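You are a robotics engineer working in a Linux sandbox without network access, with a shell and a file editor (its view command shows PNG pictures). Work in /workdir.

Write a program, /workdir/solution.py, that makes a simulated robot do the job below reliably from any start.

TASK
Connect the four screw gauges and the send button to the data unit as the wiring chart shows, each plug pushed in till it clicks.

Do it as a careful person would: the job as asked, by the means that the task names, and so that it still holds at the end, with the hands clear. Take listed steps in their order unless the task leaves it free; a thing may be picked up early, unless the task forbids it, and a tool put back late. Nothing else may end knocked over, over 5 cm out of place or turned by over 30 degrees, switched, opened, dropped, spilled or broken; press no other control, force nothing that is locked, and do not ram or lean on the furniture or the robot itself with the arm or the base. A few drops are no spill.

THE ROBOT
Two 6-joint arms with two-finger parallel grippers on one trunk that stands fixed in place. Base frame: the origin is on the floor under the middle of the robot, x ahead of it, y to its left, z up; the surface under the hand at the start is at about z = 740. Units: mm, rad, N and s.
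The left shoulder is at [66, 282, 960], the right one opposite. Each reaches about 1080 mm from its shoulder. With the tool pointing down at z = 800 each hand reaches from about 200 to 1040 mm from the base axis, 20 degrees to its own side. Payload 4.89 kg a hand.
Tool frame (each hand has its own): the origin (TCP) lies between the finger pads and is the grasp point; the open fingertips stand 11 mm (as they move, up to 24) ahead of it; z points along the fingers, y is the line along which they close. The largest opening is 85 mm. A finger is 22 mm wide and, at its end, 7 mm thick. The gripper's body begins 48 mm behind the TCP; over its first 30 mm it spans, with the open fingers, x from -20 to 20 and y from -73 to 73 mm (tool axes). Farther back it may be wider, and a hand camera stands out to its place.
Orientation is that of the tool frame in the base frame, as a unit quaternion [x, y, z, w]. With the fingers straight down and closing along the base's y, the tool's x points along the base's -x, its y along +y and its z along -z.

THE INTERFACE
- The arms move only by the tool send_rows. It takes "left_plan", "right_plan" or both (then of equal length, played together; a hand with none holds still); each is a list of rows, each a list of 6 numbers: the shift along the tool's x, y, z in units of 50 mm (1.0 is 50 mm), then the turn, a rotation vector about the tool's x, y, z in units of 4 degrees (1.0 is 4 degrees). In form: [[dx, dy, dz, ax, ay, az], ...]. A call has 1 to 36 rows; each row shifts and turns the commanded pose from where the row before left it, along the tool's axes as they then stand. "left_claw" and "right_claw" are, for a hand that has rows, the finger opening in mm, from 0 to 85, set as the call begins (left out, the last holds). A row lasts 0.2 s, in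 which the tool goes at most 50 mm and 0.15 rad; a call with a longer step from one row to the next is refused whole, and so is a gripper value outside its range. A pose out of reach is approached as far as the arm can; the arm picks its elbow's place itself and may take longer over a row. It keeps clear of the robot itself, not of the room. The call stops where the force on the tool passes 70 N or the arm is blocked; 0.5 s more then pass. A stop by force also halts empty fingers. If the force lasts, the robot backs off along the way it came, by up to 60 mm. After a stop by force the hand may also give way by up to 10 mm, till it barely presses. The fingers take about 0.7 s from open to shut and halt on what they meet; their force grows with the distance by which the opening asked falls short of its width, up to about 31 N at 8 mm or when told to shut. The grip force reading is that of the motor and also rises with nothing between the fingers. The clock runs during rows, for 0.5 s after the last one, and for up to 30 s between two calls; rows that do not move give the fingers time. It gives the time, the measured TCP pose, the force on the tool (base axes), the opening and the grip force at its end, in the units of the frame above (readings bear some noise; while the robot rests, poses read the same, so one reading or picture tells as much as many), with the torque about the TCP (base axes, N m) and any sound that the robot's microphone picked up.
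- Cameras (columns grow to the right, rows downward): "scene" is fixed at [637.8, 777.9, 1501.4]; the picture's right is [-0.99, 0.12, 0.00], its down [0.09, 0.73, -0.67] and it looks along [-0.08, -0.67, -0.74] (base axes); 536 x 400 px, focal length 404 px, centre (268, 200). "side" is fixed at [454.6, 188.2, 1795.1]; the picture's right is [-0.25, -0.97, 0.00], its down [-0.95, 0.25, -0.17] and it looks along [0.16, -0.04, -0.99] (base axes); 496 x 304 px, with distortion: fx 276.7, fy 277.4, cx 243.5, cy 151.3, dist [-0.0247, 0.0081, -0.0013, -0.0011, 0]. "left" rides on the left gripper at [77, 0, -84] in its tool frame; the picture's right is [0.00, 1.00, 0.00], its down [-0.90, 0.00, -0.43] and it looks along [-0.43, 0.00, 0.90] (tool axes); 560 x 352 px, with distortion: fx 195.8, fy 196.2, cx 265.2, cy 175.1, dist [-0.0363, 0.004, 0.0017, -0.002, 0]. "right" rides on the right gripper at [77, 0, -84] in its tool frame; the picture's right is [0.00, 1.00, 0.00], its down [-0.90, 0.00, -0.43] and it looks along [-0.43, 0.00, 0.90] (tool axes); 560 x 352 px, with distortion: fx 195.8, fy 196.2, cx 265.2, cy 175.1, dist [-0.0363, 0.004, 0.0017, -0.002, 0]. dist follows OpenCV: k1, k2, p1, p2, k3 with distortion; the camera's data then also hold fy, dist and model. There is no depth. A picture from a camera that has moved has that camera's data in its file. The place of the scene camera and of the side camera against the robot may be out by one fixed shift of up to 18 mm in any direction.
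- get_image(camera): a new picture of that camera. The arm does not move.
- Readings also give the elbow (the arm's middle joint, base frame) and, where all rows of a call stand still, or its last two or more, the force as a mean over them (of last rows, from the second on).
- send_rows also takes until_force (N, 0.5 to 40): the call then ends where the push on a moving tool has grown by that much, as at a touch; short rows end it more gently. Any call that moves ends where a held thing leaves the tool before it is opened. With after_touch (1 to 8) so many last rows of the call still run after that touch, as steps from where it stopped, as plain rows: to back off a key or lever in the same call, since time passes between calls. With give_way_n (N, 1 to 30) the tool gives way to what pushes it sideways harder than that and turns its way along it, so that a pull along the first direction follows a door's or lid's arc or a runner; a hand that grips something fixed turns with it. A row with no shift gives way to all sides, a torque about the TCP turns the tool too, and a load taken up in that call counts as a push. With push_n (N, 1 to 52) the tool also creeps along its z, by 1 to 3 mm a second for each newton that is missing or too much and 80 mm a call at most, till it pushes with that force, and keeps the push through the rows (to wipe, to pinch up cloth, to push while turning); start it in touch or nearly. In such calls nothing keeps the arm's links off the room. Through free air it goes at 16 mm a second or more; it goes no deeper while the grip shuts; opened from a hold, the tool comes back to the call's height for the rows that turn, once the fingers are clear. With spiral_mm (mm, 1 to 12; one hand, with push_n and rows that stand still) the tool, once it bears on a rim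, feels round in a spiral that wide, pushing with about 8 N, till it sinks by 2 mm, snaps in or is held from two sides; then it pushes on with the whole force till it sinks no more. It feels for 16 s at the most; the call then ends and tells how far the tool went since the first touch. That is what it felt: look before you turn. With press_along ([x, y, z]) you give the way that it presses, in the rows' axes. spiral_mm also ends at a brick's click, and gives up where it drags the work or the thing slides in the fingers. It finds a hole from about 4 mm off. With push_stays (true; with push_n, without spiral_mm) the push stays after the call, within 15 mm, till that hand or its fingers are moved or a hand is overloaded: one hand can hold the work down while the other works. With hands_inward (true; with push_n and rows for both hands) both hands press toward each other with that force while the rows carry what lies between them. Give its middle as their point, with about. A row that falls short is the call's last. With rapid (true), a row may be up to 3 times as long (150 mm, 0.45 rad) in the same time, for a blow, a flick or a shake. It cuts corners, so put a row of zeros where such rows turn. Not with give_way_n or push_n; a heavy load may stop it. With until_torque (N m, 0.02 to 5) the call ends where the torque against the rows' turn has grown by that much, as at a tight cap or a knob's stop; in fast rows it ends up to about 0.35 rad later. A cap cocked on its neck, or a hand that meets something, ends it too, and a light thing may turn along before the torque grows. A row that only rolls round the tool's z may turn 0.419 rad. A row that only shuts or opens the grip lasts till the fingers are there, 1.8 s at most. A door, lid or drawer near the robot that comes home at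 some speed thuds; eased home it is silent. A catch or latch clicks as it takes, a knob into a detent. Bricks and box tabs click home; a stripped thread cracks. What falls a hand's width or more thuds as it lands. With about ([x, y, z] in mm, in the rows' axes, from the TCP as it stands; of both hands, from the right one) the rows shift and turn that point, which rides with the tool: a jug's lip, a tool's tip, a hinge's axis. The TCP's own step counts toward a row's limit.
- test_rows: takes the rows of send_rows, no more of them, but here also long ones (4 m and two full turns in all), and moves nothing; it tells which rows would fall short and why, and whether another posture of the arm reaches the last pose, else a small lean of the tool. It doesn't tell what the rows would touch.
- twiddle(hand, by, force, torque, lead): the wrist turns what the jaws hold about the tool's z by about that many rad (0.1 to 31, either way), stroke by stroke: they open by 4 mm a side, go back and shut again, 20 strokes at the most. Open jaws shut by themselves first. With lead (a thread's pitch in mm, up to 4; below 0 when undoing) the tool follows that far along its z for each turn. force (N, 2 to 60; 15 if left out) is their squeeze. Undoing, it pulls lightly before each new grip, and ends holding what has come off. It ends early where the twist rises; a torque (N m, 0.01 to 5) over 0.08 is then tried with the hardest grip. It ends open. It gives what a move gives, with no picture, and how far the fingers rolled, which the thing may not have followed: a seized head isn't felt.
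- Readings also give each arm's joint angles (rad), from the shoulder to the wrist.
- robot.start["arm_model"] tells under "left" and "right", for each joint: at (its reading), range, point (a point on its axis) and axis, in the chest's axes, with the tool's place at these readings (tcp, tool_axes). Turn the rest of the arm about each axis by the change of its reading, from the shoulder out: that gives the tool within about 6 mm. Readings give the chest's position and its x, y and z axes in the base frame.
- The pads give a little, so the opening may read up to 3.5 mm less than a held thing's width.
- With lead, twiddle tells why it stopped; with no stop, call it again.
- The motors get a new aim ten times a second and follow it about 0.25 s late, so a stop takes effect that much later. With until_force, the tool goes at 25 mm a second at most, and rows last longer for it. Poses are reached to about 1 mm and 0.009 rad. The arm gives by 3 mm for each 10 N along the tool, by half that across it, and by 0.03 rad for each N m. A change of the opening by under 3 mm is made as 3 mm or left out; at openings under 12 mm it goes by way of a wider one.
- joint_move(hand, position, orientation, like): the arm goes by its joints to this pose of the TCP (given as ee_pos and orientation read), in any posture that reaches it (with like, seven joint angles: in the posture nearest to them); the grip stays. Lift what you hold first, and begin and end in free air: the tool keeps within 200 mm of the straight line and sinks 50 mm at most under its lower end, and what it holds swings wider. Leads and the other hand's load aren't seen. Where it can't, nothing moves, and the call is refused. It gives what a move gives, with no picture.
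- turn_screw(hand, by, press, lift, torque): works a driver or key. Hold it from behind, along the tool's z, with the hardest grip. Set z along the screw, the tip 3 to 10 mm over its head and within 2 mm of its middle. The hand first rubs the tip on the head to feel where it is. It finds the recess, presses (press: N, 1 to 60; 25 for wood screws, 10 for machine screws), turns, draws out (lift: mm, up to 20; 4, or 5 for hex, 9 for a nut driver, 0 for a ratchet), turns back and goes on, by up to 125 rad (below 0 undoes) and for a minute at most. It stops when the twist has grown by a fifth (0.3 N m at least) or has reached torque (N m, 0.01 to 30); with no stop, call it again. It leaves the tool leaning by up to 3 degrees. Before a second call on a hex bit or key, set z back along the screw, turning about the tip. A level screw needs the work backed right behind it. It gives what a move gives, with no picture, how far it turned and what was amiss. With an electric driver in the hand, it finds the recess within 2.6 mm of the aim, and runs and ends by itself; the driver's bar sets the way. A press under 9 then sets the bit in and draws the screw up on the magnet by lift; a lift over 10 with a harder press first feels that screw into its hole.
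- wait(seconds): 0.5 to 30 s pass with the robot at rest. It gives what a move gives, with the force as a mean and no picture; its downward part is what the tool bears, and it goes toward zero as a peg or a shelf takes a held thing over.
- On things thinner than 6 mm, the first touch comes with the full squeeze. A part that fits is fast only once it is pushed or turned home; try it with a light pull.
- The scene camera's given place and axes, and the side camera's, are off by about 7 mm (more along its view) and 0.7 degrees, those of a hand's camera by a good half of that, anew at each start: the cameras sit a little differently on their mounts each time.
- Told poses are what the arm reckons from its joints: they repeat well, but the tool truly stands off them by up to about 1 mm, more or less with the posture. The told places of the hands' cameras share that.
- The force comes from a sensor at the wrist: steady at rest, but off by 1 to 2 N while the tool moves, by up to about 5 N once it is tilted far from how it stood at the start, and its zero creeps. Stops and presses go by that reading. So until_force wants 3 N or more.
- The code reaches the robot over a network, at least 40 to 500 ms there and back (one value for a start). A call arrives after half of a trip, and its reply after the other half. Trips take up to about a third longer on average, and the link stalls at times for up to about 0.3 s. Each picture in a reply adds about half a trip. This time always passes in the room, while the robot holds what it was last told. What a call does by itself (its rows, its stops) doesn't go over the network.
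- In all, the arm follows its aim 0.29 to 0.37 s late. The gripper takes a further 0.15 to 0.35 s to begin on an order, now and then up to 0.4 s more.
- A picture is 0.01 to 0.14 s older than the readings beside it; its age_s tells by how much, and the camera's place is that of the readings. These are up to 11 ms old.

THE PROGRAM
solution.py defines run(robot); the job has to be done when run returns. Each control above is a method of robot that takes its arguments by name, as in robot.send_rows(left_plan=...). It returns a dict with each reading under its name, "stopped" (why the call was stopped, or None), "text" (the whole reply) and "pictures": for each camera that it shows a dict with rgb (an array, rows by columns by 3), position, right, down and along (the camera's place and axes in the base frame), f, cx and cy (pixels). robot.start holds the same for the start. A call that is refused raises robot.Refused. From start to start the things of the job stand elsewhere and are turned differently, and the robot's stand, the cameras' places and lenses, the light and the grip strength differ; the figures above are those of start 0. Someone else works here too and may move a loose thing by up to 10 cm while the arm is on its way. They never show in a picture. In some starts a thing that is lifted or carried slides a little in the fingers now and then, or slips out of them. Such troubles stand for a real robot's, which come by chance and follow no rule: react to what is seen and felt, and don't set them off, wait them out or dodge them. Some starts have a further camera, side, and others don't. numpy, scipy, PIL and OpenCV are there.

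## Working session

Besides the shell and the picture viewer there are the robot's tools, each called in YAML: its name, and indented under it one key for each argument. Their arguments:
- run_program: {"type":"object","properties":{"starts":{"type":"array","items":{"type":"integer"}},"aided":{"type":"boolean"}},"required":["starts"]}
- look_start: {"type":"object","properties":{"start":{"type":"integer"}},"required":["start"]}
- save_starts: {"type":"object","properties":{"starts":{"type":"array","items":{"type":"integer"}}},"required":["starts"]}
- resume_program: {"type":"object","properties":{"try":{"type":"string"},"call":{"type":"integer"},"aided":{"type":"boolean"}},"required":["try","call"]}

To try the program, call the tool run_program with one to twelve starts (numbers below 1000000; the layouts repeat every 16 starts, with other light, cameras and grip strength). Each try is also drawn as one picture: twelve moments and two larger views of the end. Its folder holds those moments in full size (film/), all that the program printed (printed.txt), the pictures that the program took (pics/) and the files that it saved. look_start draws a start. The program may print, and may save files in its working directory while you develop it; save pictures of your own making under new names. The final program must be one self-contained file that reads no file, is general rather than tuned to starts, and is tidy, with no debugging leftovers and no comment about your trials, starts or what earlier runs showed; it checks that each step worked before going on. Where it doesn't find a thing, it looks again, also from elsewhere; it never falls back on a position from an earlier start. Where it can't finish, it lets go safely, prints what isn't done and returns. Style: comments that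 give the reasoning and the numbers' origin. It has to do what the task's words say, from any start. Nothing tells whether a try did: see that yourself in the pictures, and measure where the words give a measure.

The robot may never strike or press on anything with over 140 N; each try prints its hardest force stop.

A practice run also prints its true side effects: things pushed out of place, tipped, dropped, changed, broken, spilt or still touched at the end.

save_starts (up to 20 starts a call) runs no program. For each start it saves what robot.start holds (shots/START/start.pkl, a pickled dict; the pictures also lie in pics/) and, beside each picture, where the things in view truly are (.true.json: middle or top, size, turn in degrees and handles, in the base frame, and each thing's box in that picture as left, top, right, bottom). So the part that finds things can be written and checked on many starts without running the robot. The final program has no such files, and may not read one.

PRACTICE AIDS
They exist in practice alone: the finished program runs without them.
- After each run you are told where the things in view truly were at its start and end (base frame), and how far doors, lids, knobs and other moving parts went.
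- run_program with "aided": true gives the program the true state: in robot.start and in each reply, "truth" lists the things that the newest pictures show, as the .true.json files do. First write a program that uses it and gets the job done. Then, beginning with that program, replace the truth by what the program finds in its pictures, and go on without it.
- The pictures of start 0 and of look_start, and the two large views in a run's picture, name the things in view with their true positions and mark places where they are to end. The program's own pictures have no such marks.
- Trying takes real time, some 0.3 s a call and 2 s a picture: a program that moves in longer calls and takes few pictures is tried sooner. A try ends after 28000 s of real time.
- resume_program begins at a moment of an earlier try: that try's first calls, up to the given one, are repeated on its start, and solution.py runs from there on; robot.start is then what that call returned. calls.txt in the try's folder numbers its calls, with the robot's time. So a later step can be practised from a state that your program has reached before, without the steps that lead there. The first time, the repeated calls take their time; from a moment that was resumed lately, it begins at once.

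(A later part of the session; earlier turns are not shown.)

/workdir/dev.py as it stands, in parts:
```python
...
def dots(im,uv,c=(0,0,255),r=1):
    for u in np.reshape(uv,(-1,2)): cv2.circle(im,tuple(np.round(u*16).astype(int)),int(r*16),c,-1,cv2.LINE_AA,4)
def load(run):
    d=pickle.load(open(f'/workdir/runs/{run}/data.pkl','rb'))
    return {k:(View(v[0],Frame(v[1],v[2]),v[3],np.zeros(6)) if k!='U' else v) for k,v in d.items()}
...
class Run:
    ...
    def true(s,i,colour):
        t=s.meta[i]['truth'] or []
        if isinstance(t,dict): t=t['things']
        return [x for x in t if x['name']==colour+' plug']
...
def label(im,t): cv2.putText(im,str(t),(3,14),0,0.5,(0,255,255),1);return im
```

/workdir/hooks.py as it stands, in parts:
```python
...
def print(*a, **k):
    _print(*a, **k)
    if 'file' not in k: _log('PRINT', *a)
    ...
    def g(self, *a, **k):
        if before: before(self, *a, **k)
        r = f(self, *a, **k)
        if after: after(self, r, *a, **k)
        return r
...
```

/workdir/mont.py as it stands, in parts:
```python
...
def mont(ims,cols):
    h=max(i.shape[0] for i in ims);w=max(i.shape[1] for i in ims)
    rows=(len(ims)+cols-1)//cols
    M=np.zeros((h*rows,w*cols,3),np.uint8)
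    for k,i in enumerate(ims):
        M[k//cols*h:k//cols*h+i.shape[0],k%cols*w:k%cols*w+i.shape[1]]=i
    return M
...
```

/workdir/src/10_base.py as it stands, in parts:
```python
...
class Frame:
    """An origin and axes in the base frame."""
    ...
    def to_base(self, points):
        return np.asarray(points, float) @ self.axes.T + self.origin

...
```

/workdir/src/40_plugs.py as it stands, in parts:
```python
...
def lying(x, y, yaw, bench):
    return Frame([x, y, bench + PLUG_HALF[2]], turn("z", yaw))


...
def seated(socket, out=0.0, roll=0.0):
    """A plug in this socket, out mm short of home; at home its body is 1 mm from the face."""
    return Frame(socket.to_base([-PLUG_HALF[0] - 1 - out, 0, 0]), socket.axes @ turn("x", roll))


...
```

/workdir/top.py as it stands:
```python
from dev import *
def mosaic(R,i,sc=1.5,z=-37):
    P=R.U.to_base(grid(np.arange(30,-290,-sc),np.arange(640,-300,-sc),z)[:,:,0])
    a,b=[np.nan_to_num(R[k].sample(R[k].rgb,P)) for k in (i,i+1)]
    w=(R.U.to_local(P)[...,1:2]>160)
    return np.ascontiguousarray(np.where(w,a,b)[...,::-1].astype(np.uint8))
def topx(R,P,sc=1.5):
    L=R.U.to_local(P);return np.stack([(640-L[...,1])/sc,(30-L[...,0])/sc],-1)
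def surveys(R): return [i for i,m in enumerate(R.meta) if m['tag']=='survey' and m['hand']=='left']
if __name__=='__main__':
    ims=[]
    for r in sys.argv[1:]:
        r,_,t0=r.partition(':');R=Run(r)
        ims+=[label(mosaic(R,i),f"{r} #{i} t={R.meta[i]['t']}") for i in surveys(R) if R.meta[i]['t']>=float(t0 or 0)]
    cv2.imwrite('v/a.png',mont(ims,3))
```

View /workdir/v/a.png

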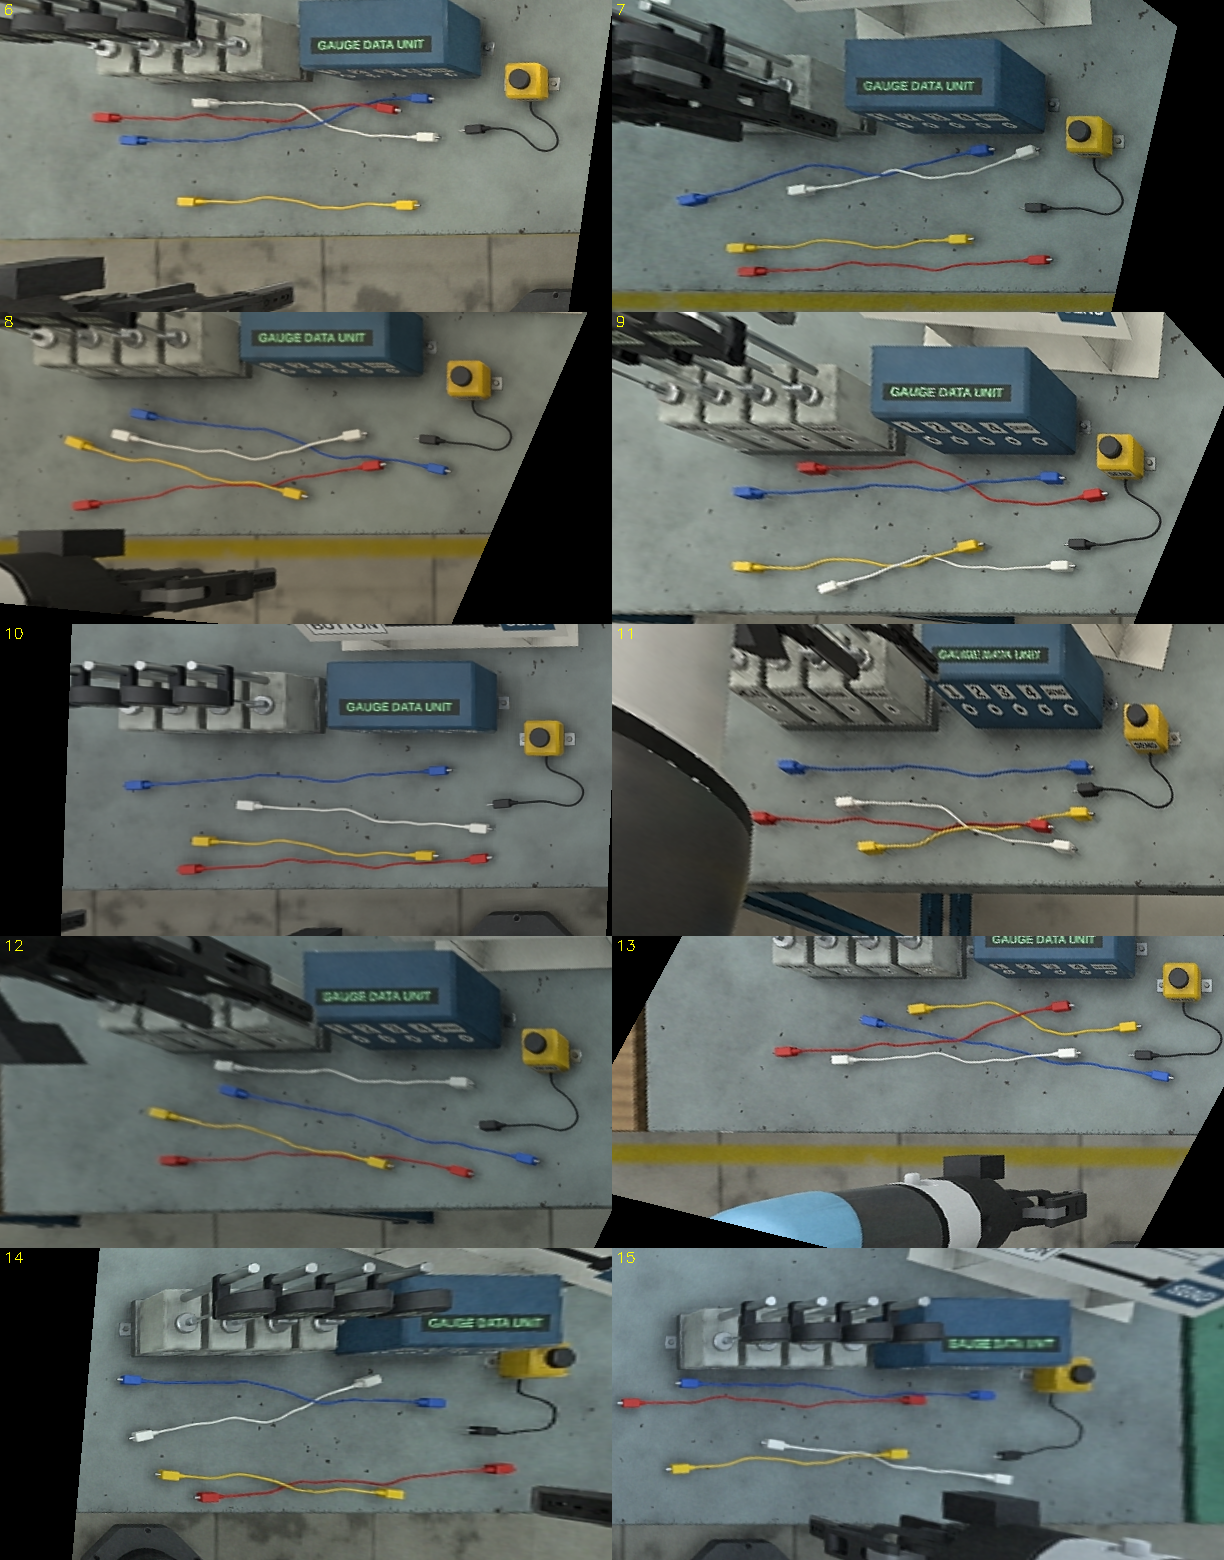

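```bash
cd /workdir && cat > cordfit.py <<'E'
from top import *
import re
LEN={"red":460,"blue":480,"yellow":340,"white":360,"black":230}
def bez(a,b,ha,hb):
    t=np.linspace(0,1,60)[:,None]
    p0,p1,p2,p3=a.to_base([-27,0,0]),a.to_base([-27-ha,0,0]),b.to_base([-27-hb,0,0]),b.to_base([-27,0,0])
    return (1-t)**3*p0+3*t*(1-t)**2*p1+3*t*t*(1-t)*p2+t**3*p3
def L(c): return np.linalg.norm(np.diff(c,axis=0),axis=1).sum()
def shape(a,b,length,bfree):
    h=90
    while bfree and L(bez(a,b,h,h))>length: b=Frame(b.to_base([-4,0,0]),b.axes)
    h=20
    while L(bez(a,b,h,h))<length: h+=4
    return b,bez(a,b,h,h)
NAME=dict(yellow='yellow',red='red',blue='blue',white='white',black='black')
def plugs_of(line,R):
    return [(c,lying(*R.U.to_base([float(x),float(y),0])[:2],float(w),R.bench)) for c,x,y,w in re.findall(r'(\w+)\((-?\d+),(-?\d+),(-?\d+) q',line)]
if __name__=='__main__':
  ims=[]
  for r in sys.argv[1:]:
    R=Run(r);S=surveys(R);lines=open(f'runs/{r}/log.txt').read().split('\n')
    sv=[(k,l) for k,l in enumerate(lines) if ' SURVEY' in l]
    for n,((k,l),(k2,l2)) in enumerate(zip(sv,sv[1:])):
        c=[x for x in lines[k:k2] if ' CONNECT' in x]
        if not c: continue
        col,f=plugs_of(c[0],R)[0];row,idx=re.search(r'\) (\w+) (\d)',c[0]).groups()
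        link=[x for x in R.links if x.row==row and x.index==int(idx)][0]
        other=[g for cc,g in plugs_of(l,R) if cc==col and np.linalg.norm(g.origin-f.origin)>20]
        if not other: continue
        b,cv=shape(seated(link.socket),other[0],LEN[col],True)
        im=mosaic(R,S[n+1]);dots(im,topx(R,cv),(255,0,255),0.6);dots(im,topx(R,b.origin),(0,255,0),2);dots(im,topx(R,other[0].origin),(0,0,0),2)
        ims.append(label(im,r[-1]+' '+col))
  cv2.imwrite('v/a.png',mont(ims,3))
E
python3 cordfit.py 014_start1 014_start2 014_start3 014_start5
```

```text
(no output)
```

View /workdir/v/a.png

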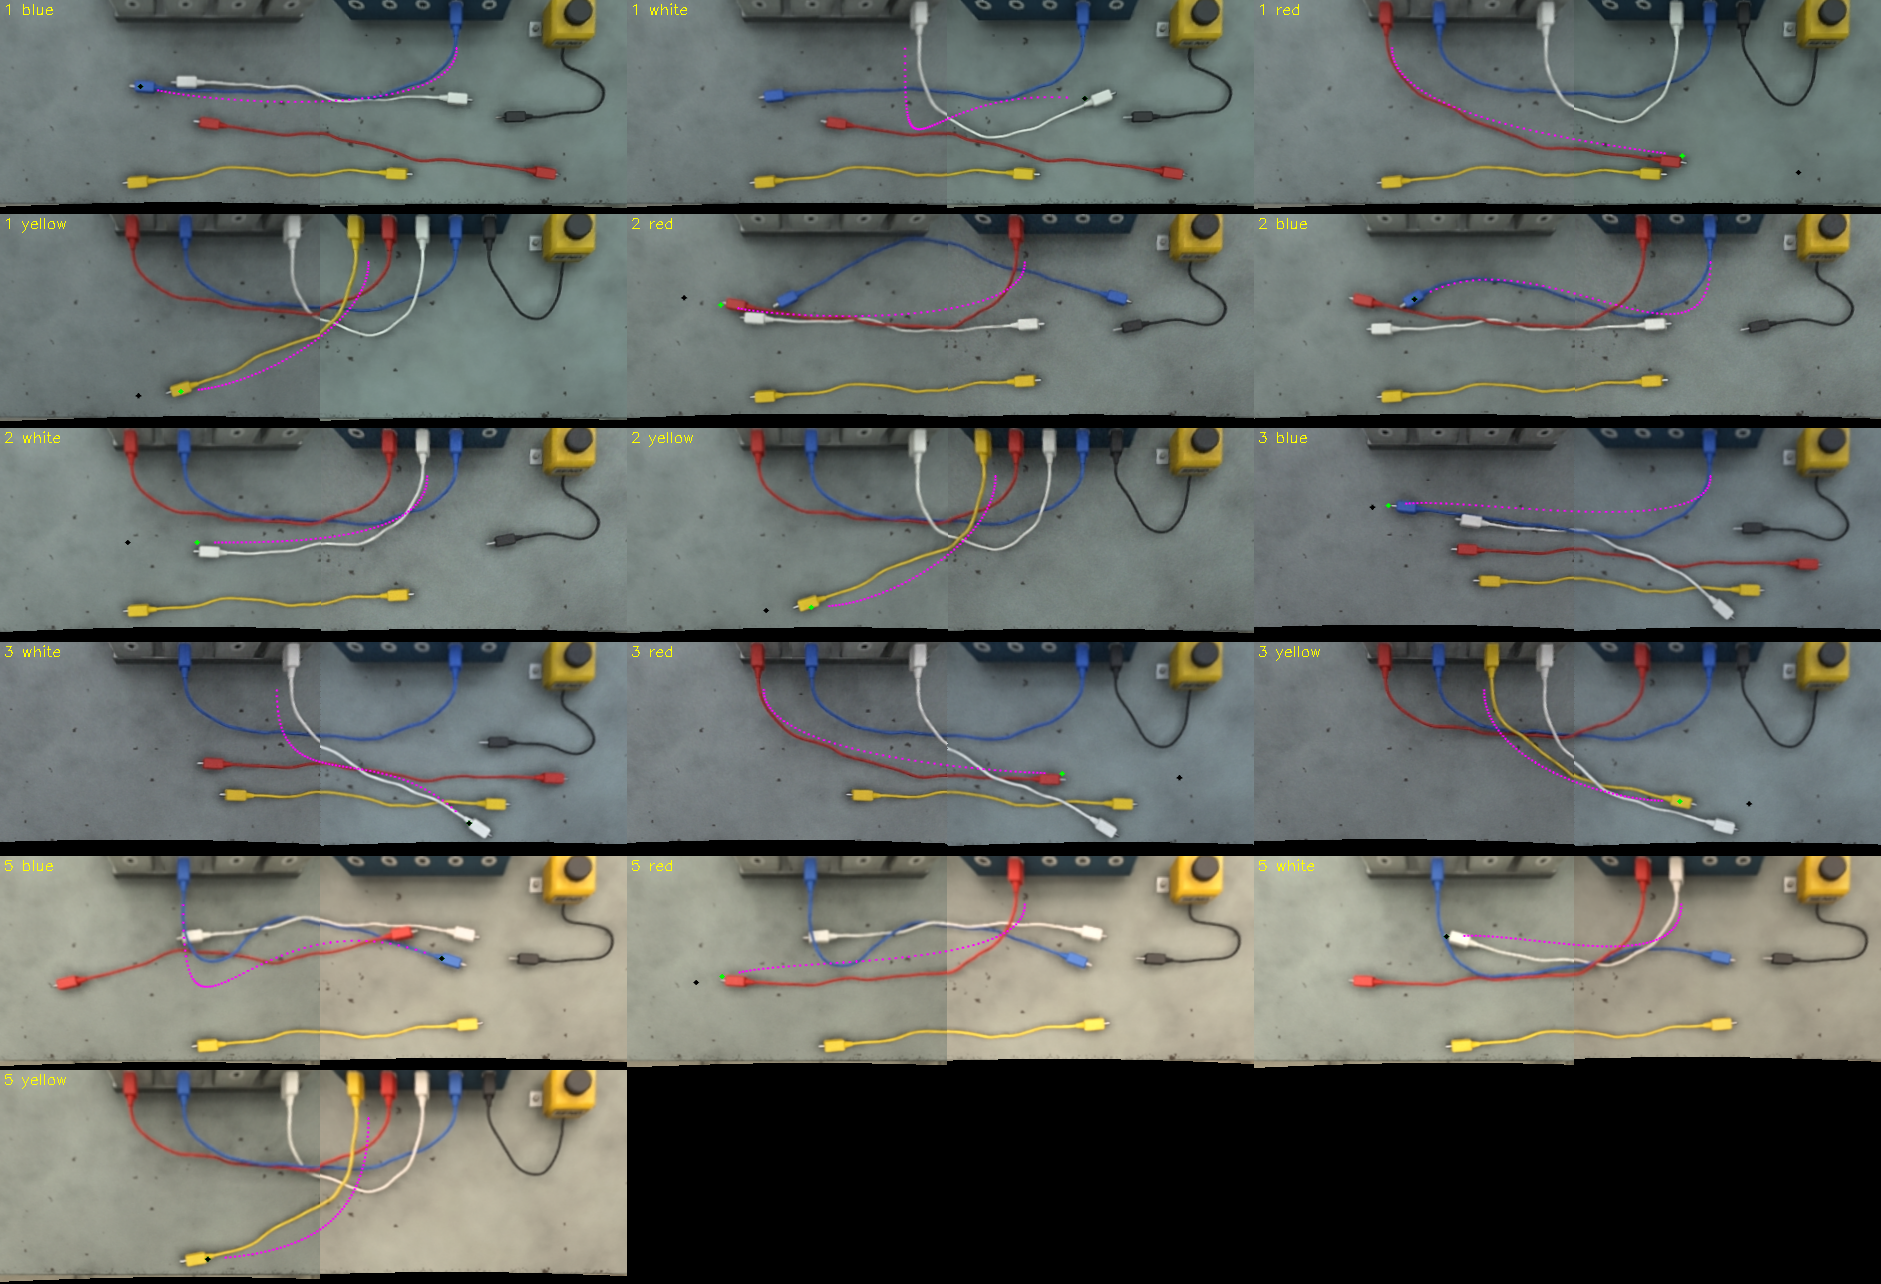

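```bash
cd /workdir && python3 - <<'E'
import json,glob
d=json.load(open('shots/0/pics/000_scene.true.json'))
for t in d['things']: print({k:v for k,v in t.items() if k not in('box',)})
E
```

```text
{'name': 'red lead', 'centre': [544.0, 222.0, 743.0], 'corners': [[550.0, 452.0, 748.0], [550.0, 452.0, 748.0], [539.0, -8.0, 748.0], [539.0, -8.0, 748.0]], 'top_z': 748.0}
{'name': 'red plug', 'centre': [550.0, 476.0, 748.0], 'size': [16.0, 16.0, 52.0], 'yaw': -92.0, 'tilt': 90, 'foot_top_z': [740.0, 756.0]}
{'name': 'red plug', 'centre': [539.0, -31.0, 748.0], 'size': [16.0, 16.0, 52.0], 'yaw': -81.0, 'tilt': 90, 'foot_top_z': [740.0, 756.0]}
{'name': 'blue lead', 'centre': [632.0, 216.0, 743.0], 'corners': [[632.0, -24.0, 748.0], [631.0, 456.0, 748.0], [631.0, 456.0, 748.0], [632.0, -24.0, 748.0]], 'top_z': 748.0}
{'name': 'blue plug', 'centre': [631.0, 480.0, 748.0], 'size': [16.0, 16.0, 52.0], 'yaw': -71.0, 'tilt': 90, 'foot_top_z': [740.0, 756.0]}
{'name': 'blue plug', 'centre': [633.0, -48.0, 748.0], 'size': [16.0, 16.0, 52.0], 'yaw': -81.0, 'tilt': 90, 'foot_top_z': [740.0, 756.0]}
{'name': 'yellow lead', 'centre': [484.0, 170.0, 743.0], 'corners': [[493.0, 340.0, 748.0], [493.0, 340.0, 748.0], [475.0, 0.0, 748.0], [475.0, 0.0, 748.0]], 'top_z': 748.0}
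{'name': 'yellow plug', 'centre': [494.0, 364.0, 748.0], 'size': [16.0, 16.0, 52.0], 'yaw': -111.0, 'tilt': 90, 'foot_top_z': [740.0, 756.0]}
{'name': 'yellow plug', 'centre': [474.0, -23.0, 748.0], 'size': [16.0, 16.0, 52.0], 'yaw': -40.0, 'tilt': 90, 'foot_top_z': [740.0, 756.0]}
{'name': 'white lead', 'centre': [667.0, 130.0, 743.0], 'corners': [[682.0, -50.0, 748.0], [651.0, 309.0, 748.0], [651.0, 309.0, 748.0], [682.0, -50.0, 748.0]], 'top_z': 748.0}
{'name': 'white plug', 'centre': [649.0, 333.0, 748.0], 'size': [16.0, 16.0, 52.0], 'yaw': -74.0, 'tilt': 90, 'foot_top_z': [740.0, 756.0]}
{'name': 'white plug', 'centre': [684.0, -73.0, 748.0], 'size': [16.0, 16.0, 52.0], 'yaw': -78.0, 'tilt': 90, 'foot_top_z': [740.0, 756.0]}
{'name': 'black lead', 'centre': [611.0, -237.0, 743.0], 'corners': [[669.0, -210.0, 748.0], [584.0, -173.0, 748.0], [585.0, -264.0, 742.0], [618.0, -282.0, 742.0]], 'top_z': 748.0}
{'name': 'black plug', 'centre': [586.0, -147.0, 748.0], 'size': [16.0, 16.0, 56.0], 'yaw': 62.0, 'tilt': 90, 'foot_top_z': [740.0, 756.0]}
{'name': 'wiring chart', 'centre': [940.0, -89.0, 908.0], 'size': [420.0, 193.0, 335.0], 'yaw': -105.0, 'tilt': 0, 'foot_top_z': [740.0, 1075.0]}
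```

```bash
cd /workdir && python3 - <<'E'
import json,glob,numpy as np
for k in range(16):
    th={}
    for f in glob.glob(f'shots/{k}/pics/*.true.json'):
        for t in json.load(open(f))['things']: th[(t['name'],tuple(t['centre']))]=t
    b=[t for t in th.values() if t['name']=='black lead'][0]
    a=max(b['corners'],key=lambda c:c[0]);face=a[0]+40;y0=a[1]+205
    print(k,face,sorted([(int(face-t['centre'][0]),int(t['centre'][1]-y0),t['name'][:3],int(t['centre'][2]-740)) for t in th.values() if 'plug' in t['name'] and (face-t['centre'][0]<75 or t['centre'][2]>748)]))
E
```

```text
0 709.0 [(25, -68, 'whi', 8), (60, 338, 'whi', 8)]
1 759.0 [(39, 367, 'whi', 8), (66, -81, 'blu', 8), (73, 445, 'blu', 8)]
2 709.0 [(28, -102, 'blu', 8), (65, 32, 'red', 8), (69, 423, 'blu', 8)]
3 759.0 [(54, 464, 'blu', 8)]
4 809.0 [(58, -110, 'blu', 8), (60, 417, 'blu', 8)]
5 909.0 [(26, -61, 'whi', 8), (30, 486, 'blu', 8), (49, 39, 'red', 8), (55, 346, 'whi', 8), (66, -38, 'blu', 8)]
6 809.0 [(32, -9, 'blu', 8), (35, 377, 'whi', 8), (49, 52, 'red', 8), (59, 556, 'red', 8)]
7 709.0 [(28, -5, 'blu', 8), (31, -86, 'whi', 8)]
8 859.0 [(64, 374, 'blu', 8)]
9 709.0 [(26, 342, 'red', 8), (40, -75, 'blu', 8), (70, -150, 'red', 8), (70, 451, 'blu', 8)]
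10 759.0 [(66, -13, 'blu', 8)]
11 759.0 [(69, -77, 'blu', 8), (71, 450, 'blu', 8)]
12 759.0 [(26, 361, 'whi', 8), (58, -45, 'whi', 8), (70, 355, 'blu', 8)]
13 859.0 [(49, 16, 'red', 8), (55, 271, 'yel', 8)]
14 759.0 [(40, 473, 'blu', 8), (44, 60, 'whi', 8)]
15 759.0 [(24, 450, 'blu', 8), (45, -77, 'blu', 8), (53, 47, 'red', 8), (59, 554, 'red', 8)]
```

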